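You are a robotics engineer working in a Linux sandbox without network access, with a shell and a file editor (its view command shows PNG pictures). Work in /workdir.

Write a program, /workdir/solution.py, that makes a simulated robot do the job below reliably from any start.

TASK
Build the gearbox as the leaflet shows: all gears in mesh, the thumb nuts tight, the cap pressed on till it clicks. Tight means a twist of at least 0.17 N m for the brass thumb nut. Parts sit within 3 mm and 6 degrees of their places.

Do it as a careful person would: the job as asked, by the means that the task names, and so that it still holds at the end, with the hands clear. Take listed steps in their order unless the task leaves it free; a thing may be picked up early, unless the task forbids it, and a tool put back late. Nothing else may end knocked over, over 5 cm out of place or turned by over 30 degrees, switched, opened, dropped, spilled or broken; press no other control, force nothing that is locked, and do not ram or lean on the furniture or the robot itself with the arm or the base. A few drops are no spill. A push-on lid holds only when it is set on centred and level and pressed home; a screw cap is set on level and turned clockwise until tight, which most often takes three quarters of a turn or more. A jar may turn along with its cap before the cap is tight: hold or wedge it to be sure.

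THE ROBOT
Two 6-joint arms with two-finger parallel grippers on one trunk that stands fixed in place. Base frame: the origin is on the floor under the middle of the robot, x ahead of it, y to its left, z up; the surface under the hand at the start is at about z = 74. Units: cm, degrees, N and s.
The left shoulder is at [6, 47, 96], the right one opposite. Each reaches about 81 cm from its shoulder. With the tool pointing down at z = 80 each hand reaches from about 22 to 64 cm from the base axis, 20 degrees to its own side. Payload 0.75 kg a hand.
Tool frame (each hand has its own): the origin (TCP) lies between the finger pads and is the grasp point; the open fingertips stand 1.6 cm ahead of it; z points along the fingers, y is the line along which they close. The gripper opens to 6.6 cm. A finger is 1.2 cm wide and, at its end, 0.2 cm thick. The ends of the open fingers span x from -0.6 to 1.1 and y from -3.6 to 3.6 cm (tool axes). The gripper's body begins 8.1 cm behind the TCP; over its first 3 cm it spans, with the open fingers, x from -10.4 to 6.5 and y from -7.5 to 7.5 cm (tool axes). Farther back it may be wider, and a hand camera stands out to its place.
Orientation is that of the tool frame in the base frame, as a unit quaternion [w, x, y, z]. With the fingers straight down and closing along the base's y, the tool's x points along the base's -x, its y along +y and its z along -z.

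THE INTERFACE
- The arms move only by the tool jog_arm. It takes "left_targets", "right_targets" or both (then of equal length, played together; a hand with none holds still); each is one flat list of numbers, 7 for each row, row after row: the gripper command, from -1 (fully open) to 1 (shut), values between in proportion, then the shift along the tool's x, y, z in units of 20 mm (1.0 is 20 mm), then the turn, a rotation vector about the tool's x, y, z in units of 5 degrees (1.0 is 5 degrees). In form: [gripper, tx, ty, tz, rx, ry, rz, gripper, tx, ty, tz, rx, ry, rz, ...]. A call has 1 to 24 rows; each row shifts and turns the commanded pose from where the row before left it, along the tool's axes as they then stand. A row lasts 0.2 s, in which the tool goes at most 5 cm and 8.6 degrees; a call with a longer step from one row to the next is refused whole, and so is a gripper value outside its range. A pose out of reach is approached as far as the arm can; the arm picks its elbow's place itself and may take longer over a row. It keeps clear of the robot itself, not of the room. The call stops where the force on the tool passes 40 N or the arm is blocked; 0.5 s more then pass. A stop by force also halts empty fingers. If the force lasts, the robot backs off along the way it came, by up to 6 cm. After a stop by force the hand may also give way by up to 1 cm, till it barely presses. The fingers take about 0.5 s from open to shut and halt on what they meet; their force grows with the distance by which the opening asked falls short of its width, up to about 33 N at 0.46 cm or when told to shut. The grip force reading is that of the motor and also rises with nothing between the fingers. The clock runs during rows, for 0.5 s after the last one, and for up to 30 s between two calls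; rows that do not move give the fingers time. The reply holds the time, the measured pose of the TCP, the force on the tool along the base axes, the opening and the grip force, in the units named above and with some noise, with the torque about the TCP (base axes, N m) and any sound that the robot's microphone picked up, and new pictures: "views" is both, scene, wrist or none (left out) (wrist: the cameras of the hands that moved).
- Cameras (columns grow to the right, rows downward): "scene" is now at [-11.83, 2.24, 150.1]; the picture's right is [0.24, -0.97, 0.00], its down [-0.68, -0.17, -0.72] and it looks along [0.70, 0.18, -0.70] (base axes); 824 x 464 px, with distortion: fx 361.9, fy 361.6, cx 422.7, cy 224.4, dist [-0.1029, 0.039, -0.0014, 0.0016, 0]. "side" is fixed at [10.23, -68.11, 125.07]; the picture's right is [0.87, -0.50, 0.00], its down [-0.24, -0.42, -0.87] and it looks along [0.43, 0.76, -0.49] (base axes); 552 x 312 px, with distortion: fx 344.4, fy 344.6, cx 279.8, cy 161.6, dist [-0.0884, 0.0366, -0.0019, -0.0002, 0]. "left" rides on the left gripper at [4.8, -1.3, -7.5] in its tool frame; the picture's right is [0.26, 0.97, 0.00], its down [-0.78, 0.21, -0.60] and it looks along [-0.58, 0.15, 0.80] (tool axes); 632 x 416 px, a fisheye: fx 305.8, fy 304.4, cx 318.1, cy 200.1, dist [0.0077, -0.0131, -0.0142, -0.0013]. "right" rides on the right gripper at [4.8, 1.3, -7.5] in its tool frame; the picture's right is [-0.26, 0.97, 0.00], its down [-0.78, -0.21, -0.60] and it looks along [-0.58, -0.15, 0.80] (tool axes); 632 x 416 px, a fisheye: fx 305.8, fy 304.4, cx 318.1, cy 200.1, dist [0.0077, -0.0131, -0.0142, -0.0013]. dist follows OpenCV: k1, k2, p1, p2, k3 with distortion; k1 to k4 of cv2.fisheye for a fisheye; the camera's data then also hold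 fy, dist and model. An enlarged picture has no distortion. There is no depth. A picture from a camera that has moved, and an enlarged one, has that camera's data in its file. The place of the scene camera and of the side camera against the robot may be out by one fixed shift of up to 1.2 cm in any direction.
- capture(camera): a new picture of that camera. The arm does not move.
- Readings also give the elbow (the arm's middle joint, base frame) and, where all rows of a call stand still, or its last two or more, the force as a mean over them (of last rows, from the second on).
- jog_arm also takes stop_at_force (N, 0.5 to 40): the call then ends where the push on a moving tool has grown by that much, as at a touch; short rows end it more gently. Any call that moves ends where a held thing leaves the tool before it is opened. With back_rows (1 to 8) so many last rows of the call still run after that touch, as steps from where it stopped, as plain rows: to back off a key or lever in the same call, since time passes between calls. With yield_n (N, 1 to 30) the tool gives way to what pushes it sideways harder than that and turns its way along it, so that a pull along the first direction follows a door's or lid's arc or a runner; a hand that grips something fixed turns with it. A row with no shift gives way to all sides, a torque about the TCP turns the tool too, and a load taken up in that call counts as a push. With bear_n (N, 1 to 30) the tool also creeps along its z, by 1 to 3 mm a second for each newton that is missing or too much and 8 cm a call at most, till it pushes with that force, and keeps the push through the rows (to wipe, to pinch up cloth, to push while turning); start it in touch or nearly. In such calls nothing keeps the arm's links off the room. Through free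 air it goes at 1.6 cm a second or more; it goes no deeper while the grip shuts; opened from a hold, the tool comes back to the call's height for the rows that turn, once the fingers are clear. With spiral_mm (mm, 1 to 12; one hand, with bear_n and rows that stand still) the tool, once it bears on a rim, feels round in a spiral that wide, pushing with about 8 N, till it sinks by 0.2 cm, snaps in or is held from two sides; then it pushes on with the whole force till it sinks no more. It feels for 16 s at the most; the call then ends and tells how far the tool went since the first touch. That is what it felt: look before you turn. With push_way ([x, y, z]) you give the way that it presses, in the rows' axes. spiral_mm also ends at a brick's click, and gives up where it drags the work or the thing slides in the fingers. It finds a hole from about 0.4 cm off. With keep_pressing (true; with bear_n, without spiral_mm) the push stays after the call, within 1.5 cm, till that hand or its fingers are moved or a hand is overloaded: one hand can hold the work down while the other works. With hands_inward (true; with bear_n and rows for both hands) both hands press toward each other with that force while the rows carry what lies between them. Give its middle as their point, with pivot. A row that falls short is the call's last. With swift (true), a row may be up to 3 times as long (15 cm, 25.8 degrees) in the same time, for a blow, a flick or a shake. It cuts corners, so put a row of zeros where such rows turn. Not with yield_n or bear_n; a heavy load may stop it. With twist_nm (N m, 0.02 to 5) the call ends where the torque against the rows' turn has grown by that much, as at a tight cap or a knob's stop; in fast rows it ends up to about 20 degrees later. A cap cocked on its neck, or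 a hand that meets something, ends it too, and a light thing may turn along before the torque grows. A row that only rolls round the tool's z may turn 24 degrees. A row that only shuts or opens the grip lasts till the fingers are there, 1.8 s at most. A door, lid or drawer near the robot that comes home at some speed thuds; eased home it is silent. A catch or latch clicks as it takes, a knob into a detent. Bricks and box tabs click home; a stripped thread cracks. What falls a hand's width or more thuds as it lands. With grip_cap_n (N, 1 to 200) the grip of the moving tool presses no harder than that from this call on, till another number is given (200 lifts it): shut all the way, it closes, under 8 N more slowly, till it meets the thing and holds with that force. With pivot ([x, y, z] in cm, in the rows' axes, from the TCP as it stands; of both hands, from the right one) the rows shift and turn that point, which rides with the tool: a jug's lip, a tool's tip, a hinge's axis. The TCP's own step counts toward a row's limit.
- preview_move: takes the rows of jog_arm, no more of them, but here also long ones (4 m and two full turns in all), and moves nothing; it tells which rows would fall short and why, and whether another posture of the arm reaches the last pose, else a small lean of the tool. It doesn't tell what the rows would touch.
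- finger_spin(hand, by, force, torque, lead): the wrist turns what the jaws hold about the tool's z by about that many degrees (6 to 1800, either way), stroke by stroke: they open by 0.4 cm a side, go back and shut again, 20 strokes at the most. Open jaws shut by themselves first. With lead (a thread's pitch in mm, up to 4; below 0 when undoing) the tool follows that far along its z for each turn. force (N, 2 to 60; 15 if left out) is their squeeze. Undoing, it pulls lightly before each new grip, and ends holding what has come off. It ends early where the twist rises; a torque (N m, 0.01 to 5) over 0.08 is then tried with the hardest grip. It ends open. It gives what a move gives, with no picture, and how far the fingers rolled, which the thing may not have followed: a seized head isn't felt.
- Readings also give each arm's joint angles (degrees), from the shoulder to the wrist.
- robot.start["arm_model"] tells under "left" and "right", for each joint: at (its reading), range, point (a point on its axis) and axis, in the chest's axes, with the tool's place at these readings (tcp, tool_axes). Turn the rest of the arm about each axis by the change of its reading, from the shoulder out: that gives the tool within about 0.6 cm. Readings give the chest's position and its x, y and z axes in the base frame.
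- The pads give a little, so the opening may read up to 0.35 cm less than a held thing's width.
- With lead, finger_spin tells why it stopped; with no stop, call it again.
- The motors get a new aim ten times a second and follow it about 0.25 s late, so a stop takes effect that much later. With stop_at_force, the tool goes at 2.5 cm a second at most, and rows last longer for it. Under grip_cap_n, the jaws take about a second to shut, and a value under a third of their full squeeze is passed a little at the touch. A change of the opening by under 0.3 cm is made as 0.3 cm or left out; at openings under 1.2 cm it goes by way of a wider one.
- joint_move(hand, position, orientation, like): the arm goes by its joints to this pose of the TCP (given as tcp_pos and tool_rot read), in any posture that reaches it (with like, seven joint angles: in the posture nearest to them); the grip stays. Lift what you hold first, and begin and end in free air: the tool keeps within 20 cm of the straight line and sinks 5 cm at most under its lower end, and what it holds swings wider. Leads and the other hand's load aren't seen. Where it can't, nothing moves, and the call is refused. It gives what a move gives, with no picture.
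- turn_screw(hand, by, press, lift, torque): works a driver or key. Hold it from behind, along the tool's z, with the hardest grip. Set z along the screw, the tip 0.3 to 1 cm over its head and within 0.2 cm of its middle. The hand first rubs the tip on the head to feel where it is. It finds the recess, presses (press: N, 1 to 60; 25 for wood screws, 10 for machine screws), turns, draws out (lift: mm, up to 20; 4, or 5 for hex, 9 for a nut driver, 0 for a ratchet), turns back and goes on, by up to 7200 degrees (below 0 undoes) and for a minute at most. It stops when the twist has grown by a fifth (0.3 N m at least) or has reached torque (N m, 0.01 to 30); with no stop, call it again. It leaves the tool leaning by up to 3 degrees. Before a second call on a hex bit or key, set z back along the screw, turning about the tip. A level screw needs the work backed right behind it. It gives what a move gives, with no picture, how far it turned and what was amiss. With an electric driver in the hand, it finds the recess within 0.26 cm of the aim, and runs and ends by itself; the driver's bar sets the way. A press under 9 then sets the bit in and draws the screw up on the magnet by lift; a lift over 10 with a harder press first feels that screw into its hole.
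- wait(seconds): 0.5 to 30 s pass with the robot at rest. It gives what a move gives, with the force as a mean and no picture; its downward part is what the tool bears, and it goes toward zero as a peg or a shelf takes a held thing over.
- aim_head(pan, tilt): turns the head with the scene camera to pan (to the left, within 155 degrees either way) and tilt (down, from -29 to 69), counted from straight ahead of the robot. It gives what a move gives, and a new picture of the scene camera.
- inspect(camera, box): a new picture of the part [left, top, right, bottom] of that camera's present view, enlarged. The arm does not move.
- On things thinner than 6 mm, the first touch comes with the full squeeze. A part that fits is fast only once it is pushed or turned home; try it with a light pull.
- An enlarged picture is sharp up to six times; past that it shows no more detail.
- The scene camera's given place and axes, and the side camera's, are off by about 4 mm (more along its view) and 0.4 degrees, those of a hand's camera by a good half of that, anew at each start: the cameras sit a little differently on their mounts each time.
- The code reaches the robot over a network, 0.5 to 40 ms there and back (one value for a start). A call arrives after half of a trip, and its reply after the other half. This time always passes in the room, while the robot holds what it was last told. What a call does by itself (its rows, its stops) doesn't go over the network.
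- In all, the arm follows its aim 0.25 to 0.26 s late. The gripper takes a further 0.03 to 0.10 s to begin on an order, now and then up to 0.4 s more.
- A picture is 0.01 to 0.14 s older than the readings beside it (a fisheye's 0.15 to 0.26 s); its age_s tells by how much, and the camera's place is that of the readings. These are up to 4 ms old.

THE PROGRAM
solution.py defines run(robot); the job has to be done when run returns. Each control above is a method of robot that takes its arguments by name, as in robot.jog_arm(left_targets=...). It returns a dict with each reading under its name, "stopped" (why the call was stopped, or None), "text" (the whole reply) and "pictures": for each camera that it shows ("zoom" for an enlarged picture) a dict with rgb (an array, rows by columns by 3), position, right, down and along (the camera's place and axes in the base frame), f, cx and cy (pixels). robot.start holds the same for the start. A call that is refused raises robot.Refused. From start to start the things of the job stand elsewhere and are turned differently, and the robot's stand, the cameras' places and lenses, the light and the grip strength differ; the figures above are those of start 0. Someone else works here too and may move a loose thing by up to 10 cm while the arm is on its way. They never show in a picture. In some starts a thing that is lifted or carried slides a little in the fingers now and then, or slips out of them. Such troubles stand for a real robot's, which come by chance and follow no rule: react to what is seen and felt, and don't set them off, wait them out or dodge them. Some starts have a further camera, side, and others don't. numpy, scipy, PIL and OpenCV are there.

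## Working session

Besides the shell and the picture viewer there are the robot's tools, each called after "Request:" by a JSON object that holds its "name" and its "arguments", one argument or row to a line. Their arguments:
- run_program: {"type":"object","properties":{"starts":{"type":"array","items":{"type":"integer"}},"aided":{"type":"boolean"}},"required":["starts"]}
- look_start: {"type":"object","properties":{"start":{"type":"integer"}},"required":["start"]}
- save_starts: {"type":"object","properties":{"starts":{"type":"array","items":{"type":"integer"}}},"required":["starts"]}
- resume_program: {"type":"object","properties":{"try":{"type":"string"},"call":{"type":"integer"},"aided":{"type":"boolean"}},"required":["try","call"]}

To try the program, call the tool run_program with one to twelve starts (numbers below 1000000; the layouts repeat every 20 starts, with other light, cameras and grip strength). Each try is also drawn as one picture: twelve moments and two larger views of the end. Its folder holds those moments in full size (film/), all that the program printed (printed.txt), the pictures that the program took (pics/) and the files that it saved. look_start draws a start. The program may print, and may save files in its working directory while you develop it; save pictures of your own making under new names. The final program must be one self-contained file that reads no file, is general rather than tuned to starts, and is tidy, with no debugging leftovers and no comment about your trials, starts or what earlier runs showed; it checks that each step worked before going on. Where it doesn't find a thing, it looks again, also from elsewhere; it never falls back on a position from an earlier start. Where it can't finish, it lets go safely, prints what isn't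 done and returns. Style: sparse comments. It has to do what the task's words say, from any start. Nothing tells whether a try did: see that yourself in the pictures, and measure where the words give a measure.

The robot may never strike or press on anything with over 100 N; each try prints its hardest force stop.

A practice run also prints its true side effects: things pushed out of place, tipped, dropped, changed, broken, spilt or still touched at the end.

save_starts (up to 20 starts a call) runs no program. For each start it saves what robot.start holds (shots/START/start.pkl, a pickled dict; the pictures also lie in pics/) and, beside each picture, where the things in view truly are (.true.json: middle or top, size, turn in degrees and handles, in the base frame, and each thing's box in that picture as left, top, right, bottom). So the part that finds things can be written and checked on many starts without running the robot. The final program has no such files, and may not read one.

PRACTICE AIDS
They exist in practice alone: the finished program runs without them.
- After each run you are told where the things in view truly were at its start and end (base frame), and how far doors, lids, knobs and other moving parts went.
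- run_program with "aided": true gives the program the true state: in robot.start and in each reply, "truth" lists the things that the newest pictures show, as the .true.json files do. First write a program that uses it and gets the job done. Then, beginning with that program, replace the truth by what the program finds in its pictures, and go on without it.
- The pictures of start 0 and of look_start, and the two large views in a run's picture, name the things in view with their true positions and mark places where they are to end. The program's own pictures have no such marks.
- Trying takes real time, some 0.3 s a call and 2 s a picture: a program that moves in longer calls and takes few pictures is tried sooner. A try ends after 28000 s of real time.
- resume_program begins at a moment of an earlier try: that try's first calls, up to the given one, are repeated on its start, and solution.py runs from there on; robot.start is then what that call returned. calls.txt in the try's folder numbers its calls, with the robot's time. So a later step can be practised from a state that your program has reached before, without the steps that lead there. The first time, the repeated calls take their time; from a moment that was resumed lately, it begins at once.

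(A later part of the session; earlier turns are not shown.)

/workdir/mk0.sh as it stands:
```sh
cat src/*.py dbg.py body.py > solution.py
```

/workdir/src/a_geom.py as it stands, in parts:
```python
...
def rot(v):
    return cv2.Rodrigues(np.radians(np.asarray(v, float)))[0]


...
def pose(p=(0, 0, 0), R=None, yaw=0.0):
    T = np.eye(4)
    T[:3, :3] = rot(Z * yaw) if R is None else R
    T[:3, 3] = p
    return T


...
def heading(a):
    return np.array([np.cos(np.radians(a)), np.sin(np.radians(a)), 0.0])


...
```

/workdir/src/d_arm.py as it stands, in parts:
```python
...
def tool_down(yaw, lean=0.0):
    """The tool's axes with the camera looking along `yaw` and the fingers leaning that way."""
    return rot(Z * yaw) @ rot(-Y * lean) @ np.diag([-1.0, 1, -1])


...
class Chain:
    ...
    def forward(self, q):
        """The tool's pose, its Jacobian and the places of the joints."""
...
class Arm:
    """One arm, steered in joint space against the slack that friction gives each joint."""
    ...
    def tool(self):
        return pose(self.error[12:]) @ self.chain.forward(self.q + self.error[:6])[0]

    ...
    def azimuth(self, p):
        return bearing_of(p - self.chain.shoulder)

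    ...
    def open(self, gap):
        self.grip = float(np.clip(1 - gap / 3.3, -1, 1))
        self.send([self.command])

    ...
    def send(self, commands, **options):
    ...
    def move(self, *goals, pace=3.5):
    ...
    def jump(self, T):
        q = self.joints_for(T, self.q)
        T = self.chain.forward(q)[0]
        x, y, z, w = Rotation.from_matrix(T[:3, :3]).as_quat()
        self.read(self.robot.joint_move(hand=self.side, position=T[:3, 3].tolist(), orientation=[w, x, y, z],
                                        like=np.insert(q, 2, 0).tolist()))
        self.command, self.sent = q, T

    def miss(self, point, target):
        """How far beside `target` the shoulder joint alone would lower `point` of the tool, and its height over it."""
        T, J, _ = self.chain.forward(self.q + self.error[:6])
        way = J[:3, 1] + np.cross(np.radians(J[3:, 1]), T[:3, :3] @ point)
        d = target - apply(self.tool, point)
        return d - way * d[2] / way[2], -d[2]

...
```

View /workdir/v/m.png

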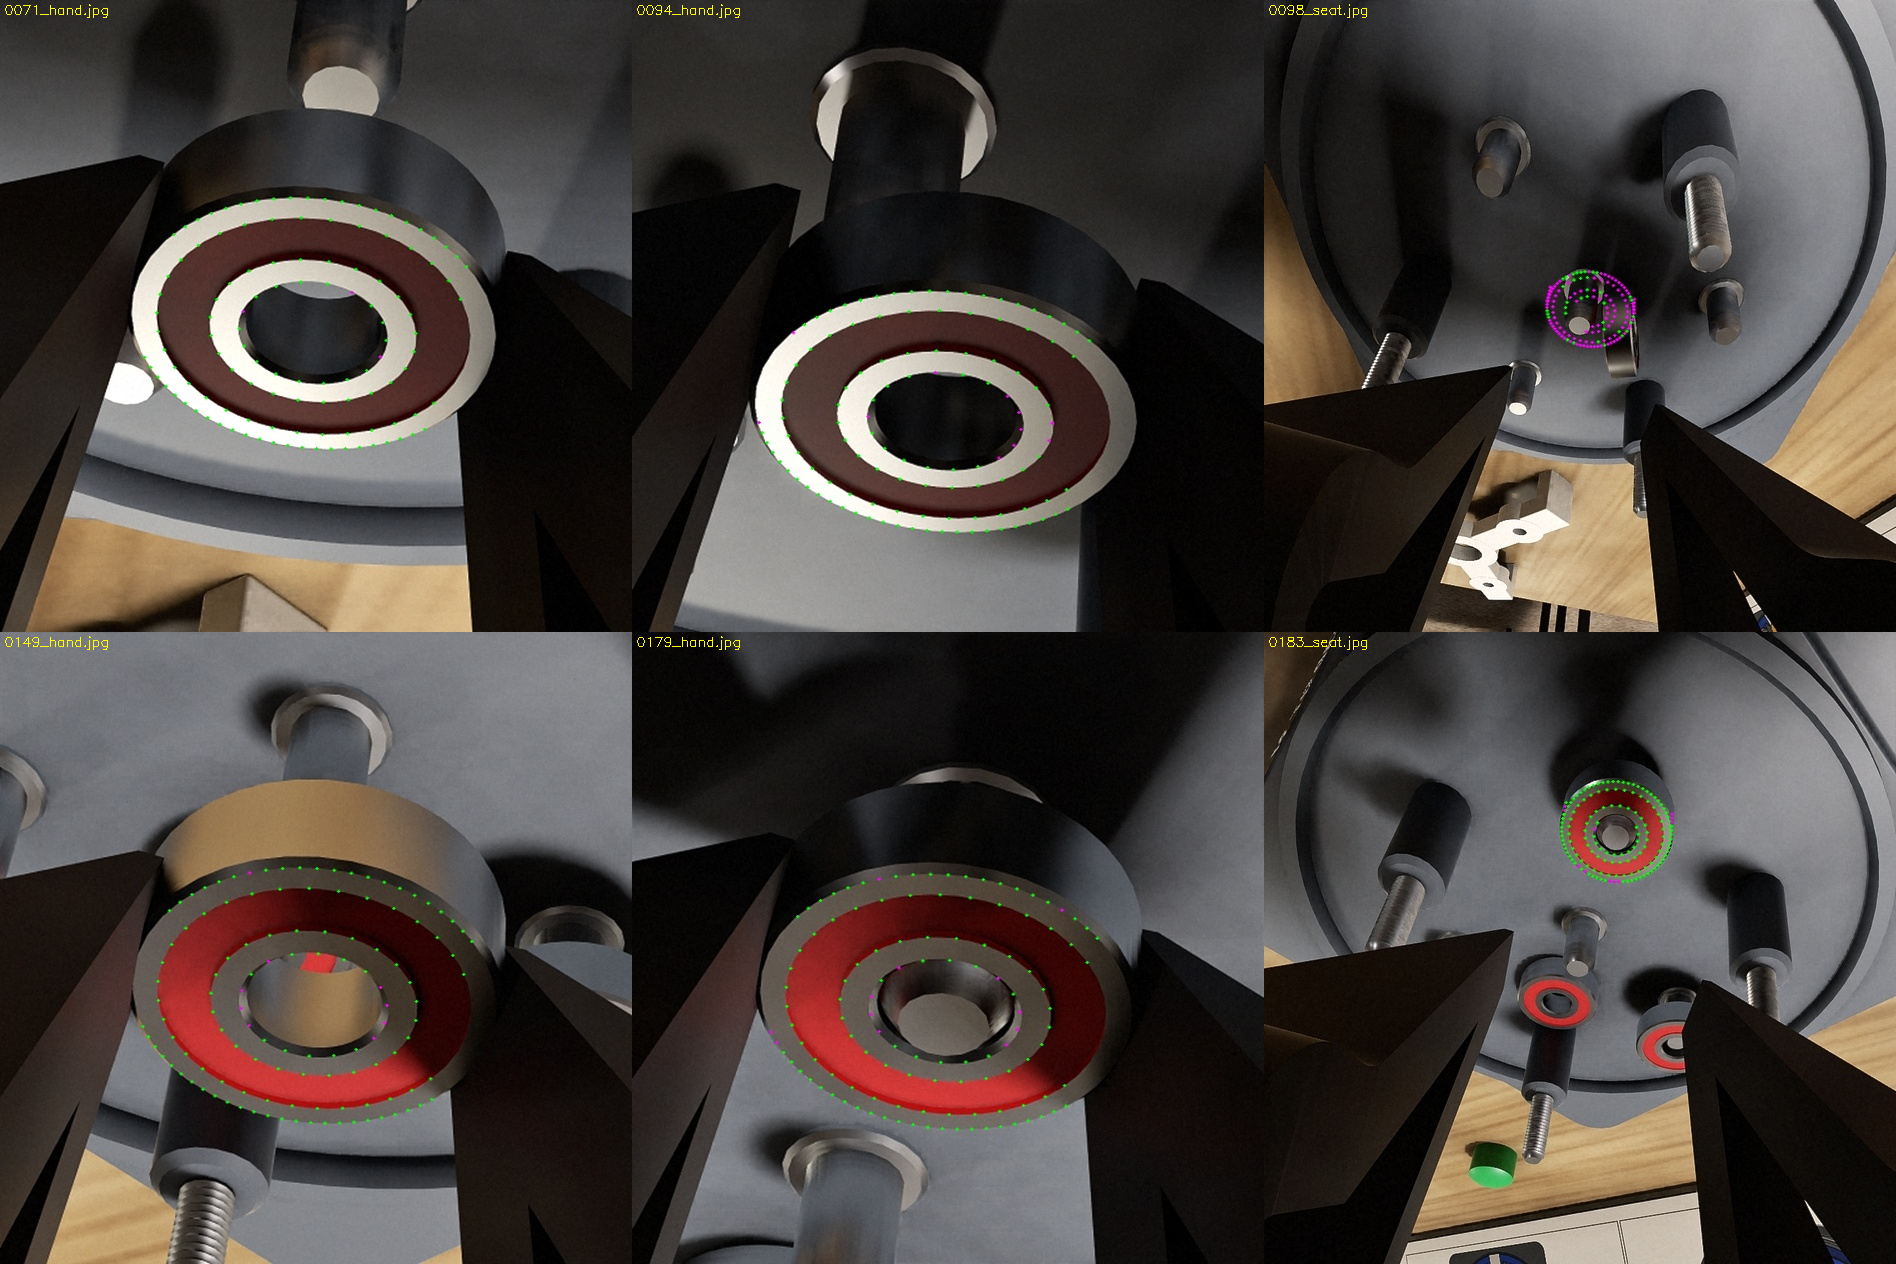

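```bash
cd /workdir
cp body.py body1.py; cat > body.py <<'E'
def run(robot):
    L,R=Arm(robot,'left'),Arm(robot,'right')
    L.jump(pose([22,35,105],tool_down(0))); R.jump(pose([20,-40,105],tool_down(0)))
    f=open('out.txt','w'); rng=np.random.default_rng(0); E=np.eye(6)
    for trial in range(4):
        A=L if trial<2 else R
        if trial==2: L.move(pose([22,35,105],tool_down(0)))
        p=np.array([41,0,86.])+rng.uniform(-3,3,3)*[1,1,0]; az=A.azimuth(p); Rm=tool_down(az+rng.uniform(-25,25),20)
        if trial%2: p+=-6*heading(az); Rm=tool_down(az+rng.uniform(-70,70),0)
        Q=rot(Z*az).T; o=np.zeros(3)
        for mode in range(4):
            A.move(pose(p+[-3,-4,6],Rm)); A.move(pose(p+3*Z,Rm),pose(p+.6*Z+.2*Q[0],Rm),pace=1.5)
            out=[]; rec=lambda: out.append(np.r_[(Q@-A.miss(o,p)[0])[:2],A.tool[2,3]-p[2]])
            rec()
            back=[np.array([-.7,0,-1,-.9,-.9,0]),np.array([-.7,0,-1,-.9,-.9,0]),np.array([0,0,0,-1.2,-1.2,0]),np.array([0,0,0,-1.2,-1.2,0])][mode]
            for i in range(6):
                e=A.miss(o,p)[0]; J=A.chain.forward(A.q)[1]
                if mode<2: d=np.linalg.solve(J,np.r_[e,0,0,0])
                else:
                    d=np.zeros(6); d[[3,4]]=np.linalg.solve(J[:3,[3,4,1]],e)[:2]
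                c=A.command+d
                A.send([c+back,c+back,c] if mode%2==0 else [c+back,c+back,c+back*.6,c+back*.3,c]); rec()
            n=len(out)
            for i in range(2): A.send([A.command+E[1]*.7]); rec()
            out=np.array(out)*10
            print(trial,mode,' || '.join('rtz'[k]+' '+' '.join('%4.1f'%x for x in out[:n,k])+' |'+' '.join('%4.1f'%x for x in out[n:,k]) for k in range(3)),file=f)
    f.close()
E
sh mk0.sh
```

```text
(no output)
```

Request:
{"name": "run_program", "arguments": {
  "starts": [105],
  "aided": true
}}

```text
start 105: the program ran to its end; ended at 212 s after 163 calls; force stops 0; side effects: none; picture: runs/020_start105/film.png
truly, at the start (base frame, cm): gearbox base middle [46.5, 4.8, 76.9], turned -79.0 degrees; skate bearing middle [28.3, 2.7, 75.5], turned -100.0 degrees; skate bearing middle [27.3, -2.6, 75.5], turned -100.0 degrees; skate bearing middle [26.4, -7.9, 75.5], turned -100.0 degrees; skate bearing middle [25.4, -13.2, 75.5], turned -100.0 degrees; ring gear middle [49.1, 29.8, 74.6], turned 5.0 degrees; planet gear middle [27.0, 32.9, 75.1], turned -46.0 degrees; planet gear middle [26.5, 25.7, 75.1], turned -102.0 degrees; planet gear middle [26.7, 18.5, 75.1], turned -90.0 degrees; sun gear middle [35.4, 31.1, 77.6], turned 40.0 degrees; three-armed cover middle [43.0, -15.1, 75.1], turned 26.0 degrees; hand crank middle [34.3, 17.7, 75.7], turned -92.0 degrees; brass thumb nut middle [52.5, 18.7, 74.8], turned -65.0 degrees; brass thumb nut middle [28.8, 9.0, 74.8], turned 90.0 degrees; brass thumb nut middle [34.0, 10.5, 74.8], turned -117.0 degrees; shaft cap middle [54.3, -9.7, 74.7], turned 152.0 degrees
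truly, at the end (base frame, cm): gearbox base middle [46.5, 4.8, 76.9], turned -79.0 degrees; skate bearing middle [28.3, 2.7, 75.5], turned -100.0 degrees; skate bearing middle [27.3, -2.6, 75.5], turned -100.0 degrees; skate bearing middle [26.4, -7.9, 75.5], turned -100.0 degrees; skate bearing middle [25.4, -13.2, 75.5], turned -100.0 degrees; ring gear middle [49.1, 29.8, 74.6], turned 5.0 degrees; planet gear middle [27.0, 32.9, 75.1], turned -46.0 degrees; planet gear middle [26.5, 25.7, 75.1], turned -102.0 degrees; planet gear middle [26.7, 18.5, 75.1], turned -90.0 degrees; sun gear middle [35.4, 31.1, 77.6], turned 40.0 degrees; three-armed cover middle [43.0, -15.1, 75.1], turned 26.0 degrees; hand crank middle [34.3, 17.7, 75.7], turned -92.0 degrees; brass thumb nut middle [52.5, 18.7, 74.8], turned -65.0 degrees; brass thumb nut middle [28.8, 9.0, 74.8], turned 90.0 degrees; brass thumb nut middle [34.0, 10.5, 74.8], turned -117.0 degrees; shaft cap middle [54.3, -9.7, 74.7], turned 152.0 degrees
```

```bash
cd /workdir; cat runs/020*/out.txt
```

```text
0 0 r  0.5  1.0 -0.6  0.8 -0.4 -2.0  0.8 | 0.6  0.2 || t  0.2  3.9 -0.7  0.1  0.6 -1.4  1.5 | 0.6  0.4 || z -3.4 -4.9 -11.7 -7.6 -9.1 -13.3 -5.5 |-11.8 -18.0
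0 1 r -0.4  1.0  0.6 -1.8  0.6  0.1  1.0 |-0.9 -0.1 || t  0.1  2.9 -0.2 -0.5  0.6 -0.0 -0.3 |-1.3 -1.9 || z  2.2  3.0  1.6 -3.4  1.6  1.3  1.6 |-5.6 -12.0
0 2 r  1.0  1.9 -0.7 -0.4 -1.5 -0.6  1.9 | 0.6  0.4 || t  1.0  0.8  0.4 -0.6  0.4 -0.2 -0.2 |-1.0 -1.0 || z  4.5  4.1  1.6 -0.2 -0.9 -0.4  0.4 |-0.1 -5.2
0 3 r  1.6  0.3  0.1  0.3 -1.3  0.3 -0.7 |-1.5 -1.4 || t  0.9  1.2 -0.1  0.1 -0.9  0.4 -0.2 |-0.6 -1.6 || z  6.7  4.5  3.8  3.5  2.3  1.9  1.4 | 0.7 -6.3
1 0 r  0.9  0.4  0.1  0.2 -0.7 -0.3  0.7 |-1.2 -1.9 || t -1.4  2.5  0.0 -0.5 -0.5  0.0  0.8 |-0.2 -0.8 || z  9.8  5.7  5.6  4.9  4.4  5.0  6.7 | 4.0 -5.0
1 1 r -0.8  2.3 -0.7  0.1  0.4 -1.0  0.9 | 0.8  0.2 || t -0.8  1.6  0.9 -0.3 -0.8  0.6 -0.2 |-0.5 -1.5 || z  9.9  9.4  3.2  4.1  5.3  3.7  5.8 | 3.6 -3.3
1 2 r  1.0  1.0 -0.1  0.1 -0.2 -0.7 -0.1 |-1.1 -1.2 || t -0.6  0.4  0.2  1.3  0.3 -0.4  0.2 |-0.2  0.0 || z 11.9  9.7  9.3  8.7  8.1  8.1  6.8 | 3.7 -1.2
1 3 r  0.1  1.2 -1.1 -0.7  1.2 -0.0 -0.4 |-0.5 -1.1 || t -1.3  2.0  0.3 -0.1  0.7  0.1  0.2 |-0.7 -0.5 || z  9.7  7.2  6.7  6.4  5.7  5.4  5.1 | 2.4 -4.3
2 0 r -0.7  1.2  1.2 -1.5  0.2 -0.5  1.1 |-0.8 -0.8 || t  0.6 -3.5 -1.1  0.7  0.4  0.4  0.5 | 1.9  2.0 || z -4.1 -5.2 -5.7 -13.6 -7.6 -12.2 -8.3 |-13.9 -23.3
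2 1 r -0.8  1.2  1.5  0.7 -2.2  2.2 -0.6 |-1.6 -1.9 || t  0.7 -0.5 -1.1 -1.8  0.7 -0.2 -0.1 | 0.9  0.9 || z -0.9 -2.6 -1.3 -7.7 -13.2 -3.3 -10.1 |-10.7 -18.0
2 2 r  0.3  1.9 -0.3 -0.8 -0.5 -0.2  1.1 | 0.6  0.8 || t -1.9  0.9  0.4 -0.4 -0.8  1.7 -1.2 |-0.9 -0.8 || z  3.7  1.0 -0.5 -1.1 -1.2 -0.2 -0.6 |-4.6 -13.3
2 3 r  0.5 -0.6  1.5 -0.0 -1.5  1.6  0.3 |-0.9 -1.2 || t -2.0  1.0  0.1  0.2 -0.1  1.3 -0.6 |-0.4 -0.5 || z  2.7 -1.1 -0.8 -2.4 -3.7 -2.1 -2.7 |-6.3 -13.3
3 0 r -0.1  1.2 -0.4  0.7  0.5 -0.8  1.2 | 0.4 -0.2 || t  1.2 -1.8 -1.0 -0.8  0.6  0.6  0.3 | 1.8  1.5 || z  5.4  4.3  0.8  1.2  1.7 -0.2  2.2 |-2.4 -10.8
3 1 r  0.7  2.3 -0.1 -0.7 -0.6  1.3 -1.3 |-2.1 -2.1 || t -0.4 -2.3  0.5 -0.3  0.1 -0.5  1.0 | 1.5  1.7 || z  4.4  2.0 -2.5 -2.2 -2.8  0.3 -3.8 |-3.9 -8.3
3 2 r -1.5  1.3  0.5 -0.3  1.1 -1.0 -1.2 |-1.2 -1.1 || t  0.6 -0.9  0.1 -1.6  0.9 -0.2 -0.4 |-0.1  0.1 || z  4.8  1.4  1.3  1.1  0.6 -0.2  0.3 |-2.3 -9.0
3 3 r -0.1  1.0  0.3  0.2 -1.5 -0.2  0.5 |-0.2 -0.1 || t -0.6 -0.7 -0.6  0.4 -0.0 -0.6 -0.3 |-0.0  0.3 || z  4.3  1.9  1.2  1.0  0.1 -1.1 -1.1 |-5.6 -12.4
```

```bash
cd /workdir; ls; wc -l src/*.py dbg.py body*.py
```

```text
arm0.py
body.py
body1.py
data
dbg.py
dev.py
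kin.py
mk0.sh
mont.py
pics
runs
shapes_p.py
shots
solution.py
src
start0
t1.py
t10.py
t11.py
t12.py
t13.py
t14.py
t2.py
t3.py
t4.py
t5.py
t6.py
t7.py
t8.py
t9.py
v
  191 src/a_geom.py
  102 src/b_parts.py
  176 src/c_view.py
  219 src/d_arm.py
   96 src/e_table.py
   64 src/f_rig.py
  272 src/g_bench.py
   48 dbg.py
   27 body.py
   31 body1.py
 1226 total
```

```bash
cd /workdir; cat src/a_geom.py src/b_parts.py
```

```text
"""Builds the planetary gearbox: bearings, ring, planets, sun, cover, thumb nuts, crank, cap.

Units are cm, degrees and N. A pose is a 4 x 4 matrix; a part's origin is the middle of its foot.
"""
from collections import namedtuple
from functools import lru_cache

import cv2
import numpy as np
from scipy.spatial import ConvexHull
from scipy.spatial.transform import Rotation

X, Y, Z = np.eye(3)
TIP = 1.6
Fit = namedtuple('Fit', 'T support information')


def rot(v):
    return cv2.Rodrigues(np.radians(np.asarray(v, float)))[0]


def rotvec(R):
    return np.degrees(Rotation.from_matrix(R[:3, :3]).as_rotvec())


def pose(p=(0, 0, 0), R=None, yaw=0.0):
    T = np.eye(4)
    T[:3, :3] = rot(Z * yaw) if R is None else R
    T[:3, 3] = p
    return T


def inv(T):
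    return pose(-T[:3, :3].T @ T[:3, 3], T[:3, :3].T)


def apply(T, P):
    return np.asarray(P, float) @ T[:3, :3].T + T[:3, 3]


def nudge(d):
    return pose(d[:3], rot(d[3:]))


def offset(T):
    return np.r_[T[:3, 3], rotvec(T)]


def difference(A, B):
    """The shift and turn from B to A, along the base's axes."""
    return np.r_[A[:3, 3] - B[:3, 3], rotvec(A[:3, :3] @ B[:3, :3].T)]


def yaw_of(T):
    return np.degrees(np.arctan2(T[1, 0] - T[0, 1], T[0, 0] + T[1, 1]))


def tilt_of(T):
    return np.degrees(np.arccos(np.clip(T[2, 2], -1, 1)))


def wrap(a, period=360.0):
    return (a + period / 2) % period - period / 2


def heading(a):
    return np.array([np.cos(np.radians(a)), np.sin(np.radians(a)), 0.0])


def bearing_of(v):
    return np.degrees(np.arctan2(v[1], v[0]))


def norm(v):
    return float(np.linalg.norm(v))


def polar(r, a):
    a = np.radians(a)
    return np.stack([r * np.cos(a), r * np.sin(a)], -1)


def circle(r, centre=(0, 0), n=36):
    return polar(r, np.arange(n) * 360 / n) + centre[:2]


def box(x0, x1, y0, y1):
    return np.array([[x0, y0], [x1, y0], [x1, y1], [x0, y1]], float)


def repeated(points, n):
    return np.vstack([np.asarray(points, float) @ rot(Z * 360 * k / n)[:2, :2].T for k in range(n)])


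def mirrored(half):
    """An outline's half at y <= 0, followed by its mirror image."""
    half = np.asarray(half, float)
    return np.vstack([half, half[::-1] * [1, -1]])


class Layer:
    """Outlines (the first is the outer one) drawn out from z0 to z1.

    `edges` names those that show in pictures: top, bottom, sides."""
    CELL = 0.025

    def __init__(self, z0, z1, edges, *outlines):
        self.z0, self.z1, self.edges, self.outlines = z0, z1, edges, outlines
        self.corner = outlines[0].min(0) - 4 * self.CELL
        w, h = ((outlines[0].max(0) - self.corner) / self.CELL + 5).astype(int)
        grid = np.zeros((h, w), np.uint8)
        cv2.fillPoly(grid, [np.int32((o - self.corner) / self.CELL * 16) for o in outlines], 1, shift=4)
        self.grid = cv2.erode(grid, np.ones((3, 3), np.uint8)) > 0

    def hides(self, P, eye):
        d = eye - P
        dz = np.where(np.abs(d[:, 2]) < 1e-6, 1e-6, d[:, 2])
        a, b = (self.z0 + 0.015 - P[:, 2]) / dz, (self.z1 - 0.015 - P[:, 2]) / dz
        lo, hi = np.maximum(np.minimum(a, b), 0), np.minimum(np.maximum(a, b), 1)
        hidden = np.zeros(len(P), bool)
        k = np.nonzero(hi > lo)[0]
        t = lo[k, None] + (hi - lo)[k, None] * np.linspace(0, 1, 14)
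        cell = np.rint((P[k, None, :2] + t[..., None] * d[k, None, :2] - self.corner) / self.CELL).astype(int)
        h, w = self.grid.shape
        hidden[k] = self.grid[cell[..., 1].clip(0, h - 1), cell[..., 0].clip(0, w - 1)].any(1)
        return hidden


class Shape:
    """A rigid thing made of layers, with points and tangents along its edges."""

    def __init__(self, step, *layers):
        self.step, self.layers = step, layers
        self.height = max(layer.z1 for layer in layers)
        middle, self.radius = cv2.minEnclosingCircle(np.float32(np.vstack([layer.outlines[0] for layer in layers])))
        self.middle = np.r_[middle, 0]
        points, tangents = [np.zeros((0, 3))], [np.zeros((0, 3))]
        for layer in layers:
            for outline in layer.outlines:
                d = np.roll(outline, -1, 0) - outline
                length = np.hypot(*d.T)
                n = np.maximum(1, np.rint(length / step)).astype(int)
                i = np.repeat(np.arange(len(outline)), n)
                share = (np.arange(len(i)) - np.repeat(np.cumsum(n) - n, n) + 0.5) / n[i]
                for letter, z in (('t', layer.z1), ('b', layer.z0)):
                    if letter in layer.edges:
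                        points.append(np.c_[outline[i] + share[:, None] * d[i], np.full(len(i), z)])
                        tangents.append(np.c_[d[i] / length[i, None], np.zeros(len(i))])
        self.points, self.tangents = np.vstack(points), np.vstack(tangents)

    def edges(self, eye):
        points, tangents = [self.points], [self.tangents]
        for layer in self.layers:
            if 's' in layer.edges:
                outline = layer.outlines[0]
                d, e = np.roll(outline, -1, 0) - outline, eye[:2] - outline
                facing = d[:, 0] * e[:, 1] - d[:, 1] * e[:, 0] < 0
                n = max(2, int((layer.z1 - layer.z0) / self.step))
                z = layer.z0 + (layer.z1 - layer.z0) * (np.arange(n) + 0.5) / n
                for corner in outline[facing != np.roll(facing, 1)]:
                    points.append(np.c_[np.tile(corner, (n, 1)), z])
                    tangents.append(np.tile(Z, (n, 1)))
        return np.vstack(points), np.vstack(tangents)

    def hides(self, P, eye):
        hidden = np.zeros(len(P), bool)
        for layer in self.layers:
            hidden |= layer.hides(P, eye)
        return hidden


class Solid:
    """The convex hull of some corners."""

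    def __init__(self, corners):
        self.corners, self.hull = np.asarray(corners, float), ConvexHull(corners)
        self.planes = self.hull.equations

    def distance(self, P):
        return (P @ self.planes[:, :3].T + self.planes[:, 3]).max(1)

    def edges(self, eye):
        facing = self.planes[:, :3] @ eye + self.planes[:, 3] > 0
        ends = np.array([self.corners[np.delete(self.hull.simplices[i], k)] for i in np.nonzero(facing)[0]
                         for k in range(3) if not facing[self.hull.neighbors[i, k]]])
        d = ends[:, 1] - ends[:, 0]
        share = np.linspace(0.04, 0.96, 24)[:, None, None]
        return (ends[:, 0] + share * d).reshape(-1, 3), np.tile(d / np.linalg.norm(d, axis=1)[:, None], (24, 1))

    def hides(self, P, eye):
        return P[:, 2] < TIP - 3.5


def gear_layers():
    full = repeated(mirrored([(1.41, -0.24), (1.8, -0.235), (2.07, -0.065)]), 12)
    roof = repeated(mirrored([(1.41, -0.147), (1.8, -0.1), (2.07, -0.038)]), 12)
    return Layer(0.1, 1.0, 't', full), Layer(1.0, 1.2, 't', roof)


def base_shape():
    plate = repeated(polar(1.18, np.linspace(0, 90, 6)) + 6.105, 4)
    layers = [Layer(0.2, 1.2, 't', plate), Layer(1.2, 1.4, 'b', circle(7.155, n=120), circle(6.65, n=120)),
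              Layer(1.4, 1.61, 't', circle(7.155, n=120), circle(6.78, n=120)),
              Layer(0, 3.41, 'ts', box(-10.03, -9.18, -1.96, 1.96)), Layer(0, 1.2, '', box(-9.18, -7, -1.96, 1.96))]
    for p in PINS:
        layers += [Layer(1.2, 1.33, 't', circle(0.535, p, 14)), Layer(1.33, 2.5, 's', circle(0.38, p, 24)),
                   Layer(2.5, 2.75, 't', circle(0.265, p, 12))]
    for p in STUDS:
        layers += [Layer(1.2, 3.68, 'tbs', circle(0.645, p, 20)), Layer(3.68, 5.72, 's', circle(0.3, p, 24)),
                   Layer(5.72, 5.82, 't', circle(0.2, p, 12))]
    return Shape(0.25, *layers)


def bearing_shape():
    return Shape(0.12, Layer(0, 0.7, 'ts', circle(1.08), circle(0.445, n=18)),
                 Layer(0.69, 0.7, 't', circle(0.935), circle(0.62, n=24)))


def ring_shape():
    def teeth(root, tip):
        return repeated([(5.745, -root), (5.167, -tip), (5.167, tip), (5.745, root)], 36)
    return Shape(0.3, Layer(0, 0.95, '', circle(6.6, n=120), teeth(0.34, 0.1)),
                 Layer(0.95, 1.19, 't', circle(6.528, n=120), teeth(0.196, 0.063)))


def planet_shape():
    return Shape(0.16, *gear_layers(), Layer(1.2, 2.2, 'tbs', circle(1.104)),
                 Layer(2.2, 2.3, 't', circle(1.005), circle(0.448, n=18)))


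def sun_shape():
    return Shape(0.16, *gear_layers(), Layer(1.2, 5.4, 'tbs', circle(0.95)), Layer(5.4, 6.25, 'tbs', circle(0.75, n=6)),
                 Layer(6.25, 6.4, 't', circle(0.618, n=6)), Layer(6.4, 7.1, 'ts', circle(0.403, n=16)),
                 Layer(7.1, 7.2, 't', circle(0.302, n=16)))


def cover_shape():
    arm = np.vstack([polar(1.81, np.linspace(-55, -25.9, 4)), polar(1.112, np.linspace(-134.7, -45.3, 7)) + (4.2, 0),
                     [(6.6, -0.79)]])
    outline = repeated(mirrored(arm), 3)
    holes = [circle(0.341, p, 12) for p in polar(4.2, np.array([0, 120, 240]))]
    legs = [Layer(0, 1.31, 'bs', leg) for leg in repeated(box(5.82, 6.6, -0.79, 0.79), 3).reshape(3, 4, 2)]
    return Shape(0.25, Layer(1.31, 1.5, 'b', outline), Layer(1.5, 2.2, 't', outline, circle(1.03, n=24), *holes), *legs)


def nut_shape():
    return Shape(0.12, Layer(0.35, 1.45, 'bs', circle(1.15)), Layer(1.45, 1.6, 't', circle(1.045), circle(0.341, n=14)))


def crank_shape():
    arm = mirrored([(1.07, -0.74), (5.45, -0.74), (5.8, -0.364)])
    return Shape(0.2, Layer(0, 0.2, 'b', circle(1.303)), Layer(0.2, 0.95, 'ts', circle(1.303), circle(0.768, n=6)),
                 Layer(0, 0.89, 't', arm), Layer(1.6, 2.9, 's', circle(0.74, (5, 0), 24)),
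                 Layer(2.9, 3.29, 't', circle(0.507, (5, 0), 18)))


def cap_shape():
    return Shape(0.12, Layer(0, 1.21, 'tbs', circle(1.003)), Layer(1.21, 1.4, '', circle(0.3, n=8)))


def fingers(gap, length=4.5):
    """The two tapering fingers, from their tips back, in the tool's axes."""
    return [Solid([(x, side * (gap / 2 + y), TIP - h) for h in (0, length) for x in (-0.18 - 0.365 * h, 0.83 + 0.183 * h)
                   for y in (0.1 * h, 0.14 + 0.48 * h)]) for side in (1, -1)]


def block(xs, ys, zs):
    return Solid([(x, y, z) for x in xs for y in ys for z in zs])


def knuckles(gap):
    """The fingers' thick roots."""
    return [Solid([(x, side * (gap / 2 + y), TIP - h) for h, xs, ys in (
        (4.5, (-1.85, 1.7), (0.45, 2.3)), (5.6, (-2.3, 2.0), (0.55, 2.6)), (6.6, (-2.7, 3.0), (0.65, 2.6)),
        (9.2, (-2.9, 3.0), (0.7, 2.6))) for x in xs for y in ys]) for side in (1, -1)]


PINS = np.vstack([(0, 0), polar(3.6, np.array([90, 210, 330]))])
STUDS = polar(4.2, np.array([30, 150, 270]))
SHAPES = dict(base=base_shape(), bearing=bearing_shape(), ring=ring_shape(), planet=planet_shape(), sun=sun_shape(),
              cover=cover_shape(), nut=nut_shape(), crank=crank_shape(), cap=cap_shape())
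PERIODS = dict(base=360, bearing=0, ring=10, planet=30, sun=60, cover=120, nut=0, crank=360, cap=0)
PALM = [block((-2.8, 3.3), (-7.5, 7.5), (-7.6, -11)), block((3.3, 6.5), (-2.3, 2.3), (-7.2, -10)),
        block((-11.5, 0), (-3, 3), (-9.8, -16)), block((-5, 5), (-5, 5), (-11, -24))]


def alone(kind):
    return [(SHAPES[kind], np.eye(4))]


@lru_cache(None)
def hand_solids(gap):
    return fingers(gap) + knuckles(gap) + PALM
```

```bash
cd /workdir; cat src/c_view.py
```

```text
def camera_pose(picture):
    axes = np.column_stack([picture['right'], picture['down'], picture['along']])
    return pose(picture['position'], Rotation.from_matrix(axes).as_matrix())


def enlarge(robot, camera, lens, middle, half):
    """An enlarged picture `half` to either side of `middle`, both given in the plane 1 cm before the camera."""
    size = np.array(lens['rgb'].shape[1::-1])
    ends = np.array([[middle[0] + k * half, middle[1], 1] for k in (-1, 1)])
    K = np.array([[lens['f'], 0, lens['cx']], [0, lens.get('fy', lens['f']), lens['cy']], [0, 0, 1.0]])
    if lens.get('model') == 'fisheye':
        uv = cv2.fisheye.distortPoints(ends[None, :, :2].copy(), K, np.array(lens['dist'], float))[0]
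    else:
        uv = cv2.projectPoints(ends, np.zeros(3), np.zeros(3), K, np.array(lens.get('dist', np.zeros(5)), float))[0][:, 0]
    extent = np.array([np.clip(abs(uv[1, 0] - uv[0, 0]) / 2, 25, size[0] / 2), 6])
    centre = np.clip(uv.mean(0), extent, size - extent)
    return robot.inspect(camera=camera, box=np.r_[centre - extent, centre + extent].astype(int).tolist())['pictures']['zoom']


def panorama(robot, tilt=55):
    """The whole work area in one large picture, pieced together from enlargements of the head camera."""
    lens = robot.aim_head(pan=0, tilt=tilt)['pictures']['scene']
    f, size = 1700.0, np.array([2100, 800])
    total, weight = np.zeros((*size[::-1], 3), np.float32), np.zeros((*size[::-1], 1), np.float32)
    for middle in [(x, y) for x in (0, -0.4, 0.4) for y in (-0.113, 0.113)]:
        tile = enlarge(robot, 'scene', lens, middle, 0.225)
        k = f / tile['f']
        M = np.array([[k, 0, size[0] / 2 - k * tile['cx']], [0, k, size[1] / 2 - k * tile['cy']]])
        share = np.minimum.outer(*[np.minimum(np.arange(n), np.arange(n)[::-1]) for n in tile['rgb'].shape[:2]])
        image = cv2.warpAffine(np.float32(tile['rgb']), M, size, flags=cv2.INTER_CUBIC, borderMode=cv2.BORDER_REPLICATE)
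        share = cv2.warpAffine(np.float32(share), M, size)[..., None]
        total, weight = total + image * share, weight + share
    rgb = np.uint8((total / np.maximum(weight, 1e-3)).clip(0, 255))
    return View(rgb, f, size / 2, camera_pose(tile))


class View:
    """An enlarged (pinhole) picture and the pose of its camera."""

    def __init__(self, rgb, f, centre, T):
        self.rgb, self.f, self.centre, self.T = rgb, f, np.array(centre, float), T
        self.size = np.array(self.rgb.shape[1::-1])
        self.image = cv2.GaussianBlur(np.float32(self.rgb / 255.0) ** 0.75 * 255, (0, 0), 0.8)
        self.masked = np.zeros(self.rgb.shape[:2], np.uint8)

    def crop(self, point, radius):
        uv, half = self.project(point), radius * self.f / norm(point - self.T[:3, 3]) + 20
        lo = np.clip(uv - half, 0, self.size - 16).astype(int)
        hi = np.clip(uv + half, lo + 16, self.size).astype(int)
        return View(self.rgb[lo[1]:hi[1], lo[0]:hi[0]], self.f, self.centre - lo, self.T)

    def project(self, P):
        Q = apply(inv(self.T), P)
        return self.centre + self.f * Q[..., :2] / np.maximum(Q[..., 2:], 0.5)

    def on_level(self, uv, z):
        ray = self.T[:3, :3] @ np.r_[(np.asarray(uv) - self.centre) / self.f, 1]
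        return self.T[:3, 3] + ray * (z - self.T[2, 3]) / ray[2]

    def cover(self, solids, T, margin):
        """Leaves out what lies behind these solids."""
        for solid in solids:
            outline = cv2.convexHull(np.int32(self.project(apply(T, solid.corners)).clip(-9000, 9000)))
            cv2.fillPoly(self.masked, [outline], 1)
            cv2.polylines(self.masked, [outline], True, 1, int(2 * margin * self.f / 10) + 1)

    def shows(self, uv, margin=4):
        ok = ((uv > margin) & (uv < self.size - 1 - margin)).all(1)
        cell = np.rint(uv[ok]).astype(int)
        ok[ok] = self.masked[cell[:, 1], cell[:, 0]] == 0
        return ok

    def visible(self, parts, T, others=()):
        """Edge points and tangents, in the frame T, of `parts` (shape, pose in T) that the camera sees."""
        eye = apply(inv(T), self.T[:3, 3])
        found = []
        for shape, S in parts:
            P, D = shape.edges(apply(inv(S), eye))
            found.append(np.c_[apply(S, P), D @ S[:3, :3].T])
        found = np.vstack(found)
        found = found[self.shows(self.project(apply(T, found[:, :3])))]
        for shape, S in list(parts) + [(shape, inv(T) @ W) for shape, W in others]:
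            found = found[~shape.hides(apply(inv(S), found[:, :3]), apply(inv(S), eye))]
        return found[:, :3], found[:, 3:]

    def normals(self, P, D, T):
        uv = self.project(apply(T, P))
        d = self.project(apply(T, P + 0.01 * D)) - uv
        return uv, d[:, ::-1] * [1, -1] / (np.hypot(*d.T)[:, None] + 1e-9)

    def profiles(self, uv, normal, reach):
        """Colour contrast across each edge point, from -reach to reach pixels."""
        line = uv[:, None] + np.arange(-reach - 1, reach + 2)[None, :, None] * normal[:, None]
        along = (normal[:, ::-1] * [1, -1])[:, None]
        colour = sum(cv2.remap(self.image, np.float32(line + k * along), None, cv2.INTER_LINEAR,
                               borderMode=cv2.BORDER_REPLICATE) for k in (-1.5, 0, 1.5)) / 3
        return np.linalg.norm(colour[:, 2:] - colour[:, :-2], axis=2) / 2

    def nearest_edges(self, uv, normal, reach):
        g = self.profiles(uv, normal, reach + 1)
        left, mid, right = g[:, :-2], g[:, 1:-1], g[:, 2:]
        place = np.arange(-reach, reach + 1) + ((left - right) / np.minimum(2 * (left - 2 * mid + right), -1e-6)).clip(-1, 1)
        strength = (mid >= left) * (mid > right) * mid ** 2 / (mid ** 2 + 6 ** 2)
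        best = np.argmax(strength * np.exp(-(place / reach) ** 2 * 1.5), 1)
        rows = np.arange(len(uv))
        return place[rows, best], strength[rows, best]

    def edge_maps(self, blur):
        """For eight directions, how near each pixel is to a sharp edge facing that way."""
        gx, gy = cv2.Sobel(self.image, -1, 1, 0) / 8, cv2.Sobel(self.image, -1, 0, 1) / 8
        xx, xy, yy = (gx * gx).sum(2), (gx * gy).sum(2), (gy * gy).sum(2)
        power, angle = xx + yy, np.arctan2(2 * xy, xx - yy)
        strength = power / (power + 7 ** 2) * (self.masked == 0)
        maps = []
        for k in range(8):
            m = np.float32(strength * np.maximum(np.cos(angle - k * np.pi / 4), 0) ** 2)
            m = cv2.dilate(m, np.ones((blur, blur), np.uint8))
            maps.append(cv2.GaussianBlur(m, (0, 0), blur / 2) - 0.5 * cv2.blur(m, (6 * blur + 1, 6 * blur + 1)))
        return np.array(maps)

    def search(self, parts, guesses, reach, others=(), level=False, keep=3):
        """The best poses found by sliding each guess up to `reach` cm across the picture."""
        scale = self.f / norm(guesses[0][:3, 3] - self.T[:3, 3])
        stride = int(np.clip(round(reach * scale / 18), 2, 4))
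        maps = self.edge_maps(stride + 1 | 1)
        span = int(reach * scale / stride + 1)
        pad = span * stride + 2
        maps = np.pad(maps, ((0, 0), (pad, pad), (pad, pad)))
        ranked = []
        for T in guesses:
            P, D = self.visible(parts, T, others)
            if len(P) < 12:
                continue
            uv, normal = self.normals(P, D, T)
            facing = np.rint(np.arctan2(normal[:, 1], normal[:, 0]) / np.pi * 8).astype(int) % 8
            score = np.zeros((2 * span + 1, 2 * span + 1), np.float32)
            for k, (u, v) in zip(facing, np.rint(uv).astype(int) + 2):
                score += maps[k, v:v + 2 * span * stride + 1:stride, u:u + 2 * span * stride + 1:stride]
            score /= len(P) + 10
            middle = apply(T, P.mean(0))
            for _ in range(2):
                v, u = np.unravel_index(score.argmax(), score.shape)
                shift = (np.array([u, v]) - span) * stride
                if level:
                    move = pose(self.on_level(self.project(middle) + shift, middle[2]) - middle)
                else:
                    move = self.T @ nudge(np.degrees([0, 0, 0, -shift[1], shift[0], 0]) / self.f) @ inv(self.T)
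                ranked.append((score[v, u], move @ T))
                score[max(v - 2, 0):v + 3, max(u - 2, 0):u + 3] = -1
        return [T for _, T in sorted(ranked, key=lambda item: -item[0])[:keep]]

    def refine(self, parts, T, sigma, others=(), prior=None, reaches=(9, 6, 4, 3, 2)):
        """Fits the edges to the picture, held to `prior` by `sigma`. The support is the share of edges found."""
        prior = T if prior is None else prior
        stiffness = np.diag(1 / np.asarray(sigma, float) ** 2)
        for i, reach in enumerate(reaches):
            if i % 2 == 0:
                P, D = self.visible(parts, T, others)
            if len(P) < 12:
                return Fit(T, 0.0, np.zeros((6, 6)))
            uv, normal = self.normals(P, D, T)
            miss, strength = self.nearest_edges(uv, normal, reach)
            J = np.column_stack([((self.project(apply(T @ nudge(e), P)) - uv) * normal).sum(1) * 1e3
                                 for e in np.eye(6) * 1e-3])
            away, step = offset(inv(prior) @ T), np.zeros(6)
            for _ in range(4):
                w = strength / (1 + ((miss - J @ step) / (0.25 * reach)) ** 2) ** 2 * 40 / max(len(P), 120)
                step = np.linalg.solve(J.T @ (J * w[:, None]) + stiffness, J.T @ (w * miss) - stiffness @ away)
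            T = T @ nudge(step)
        return Fit(T, np.sum(strength * np.exp(-(miss - J @ step) ** 2 / 1.5)) / (len(P) + 5), J.T @ (J * w[:, None]))

    def locate(self, parts, guesses, reach, sigma, others=(), level=False, keep=3):
        fits = [self.refine(parts, T, sigma, others) for T in self.search(parts, guesses, reach, others, level, keep)]
        return max(fits, key=lambda fit: fit.support, default=Fit(guesses[0], 0.0, np.zeros((6, 6))))
```

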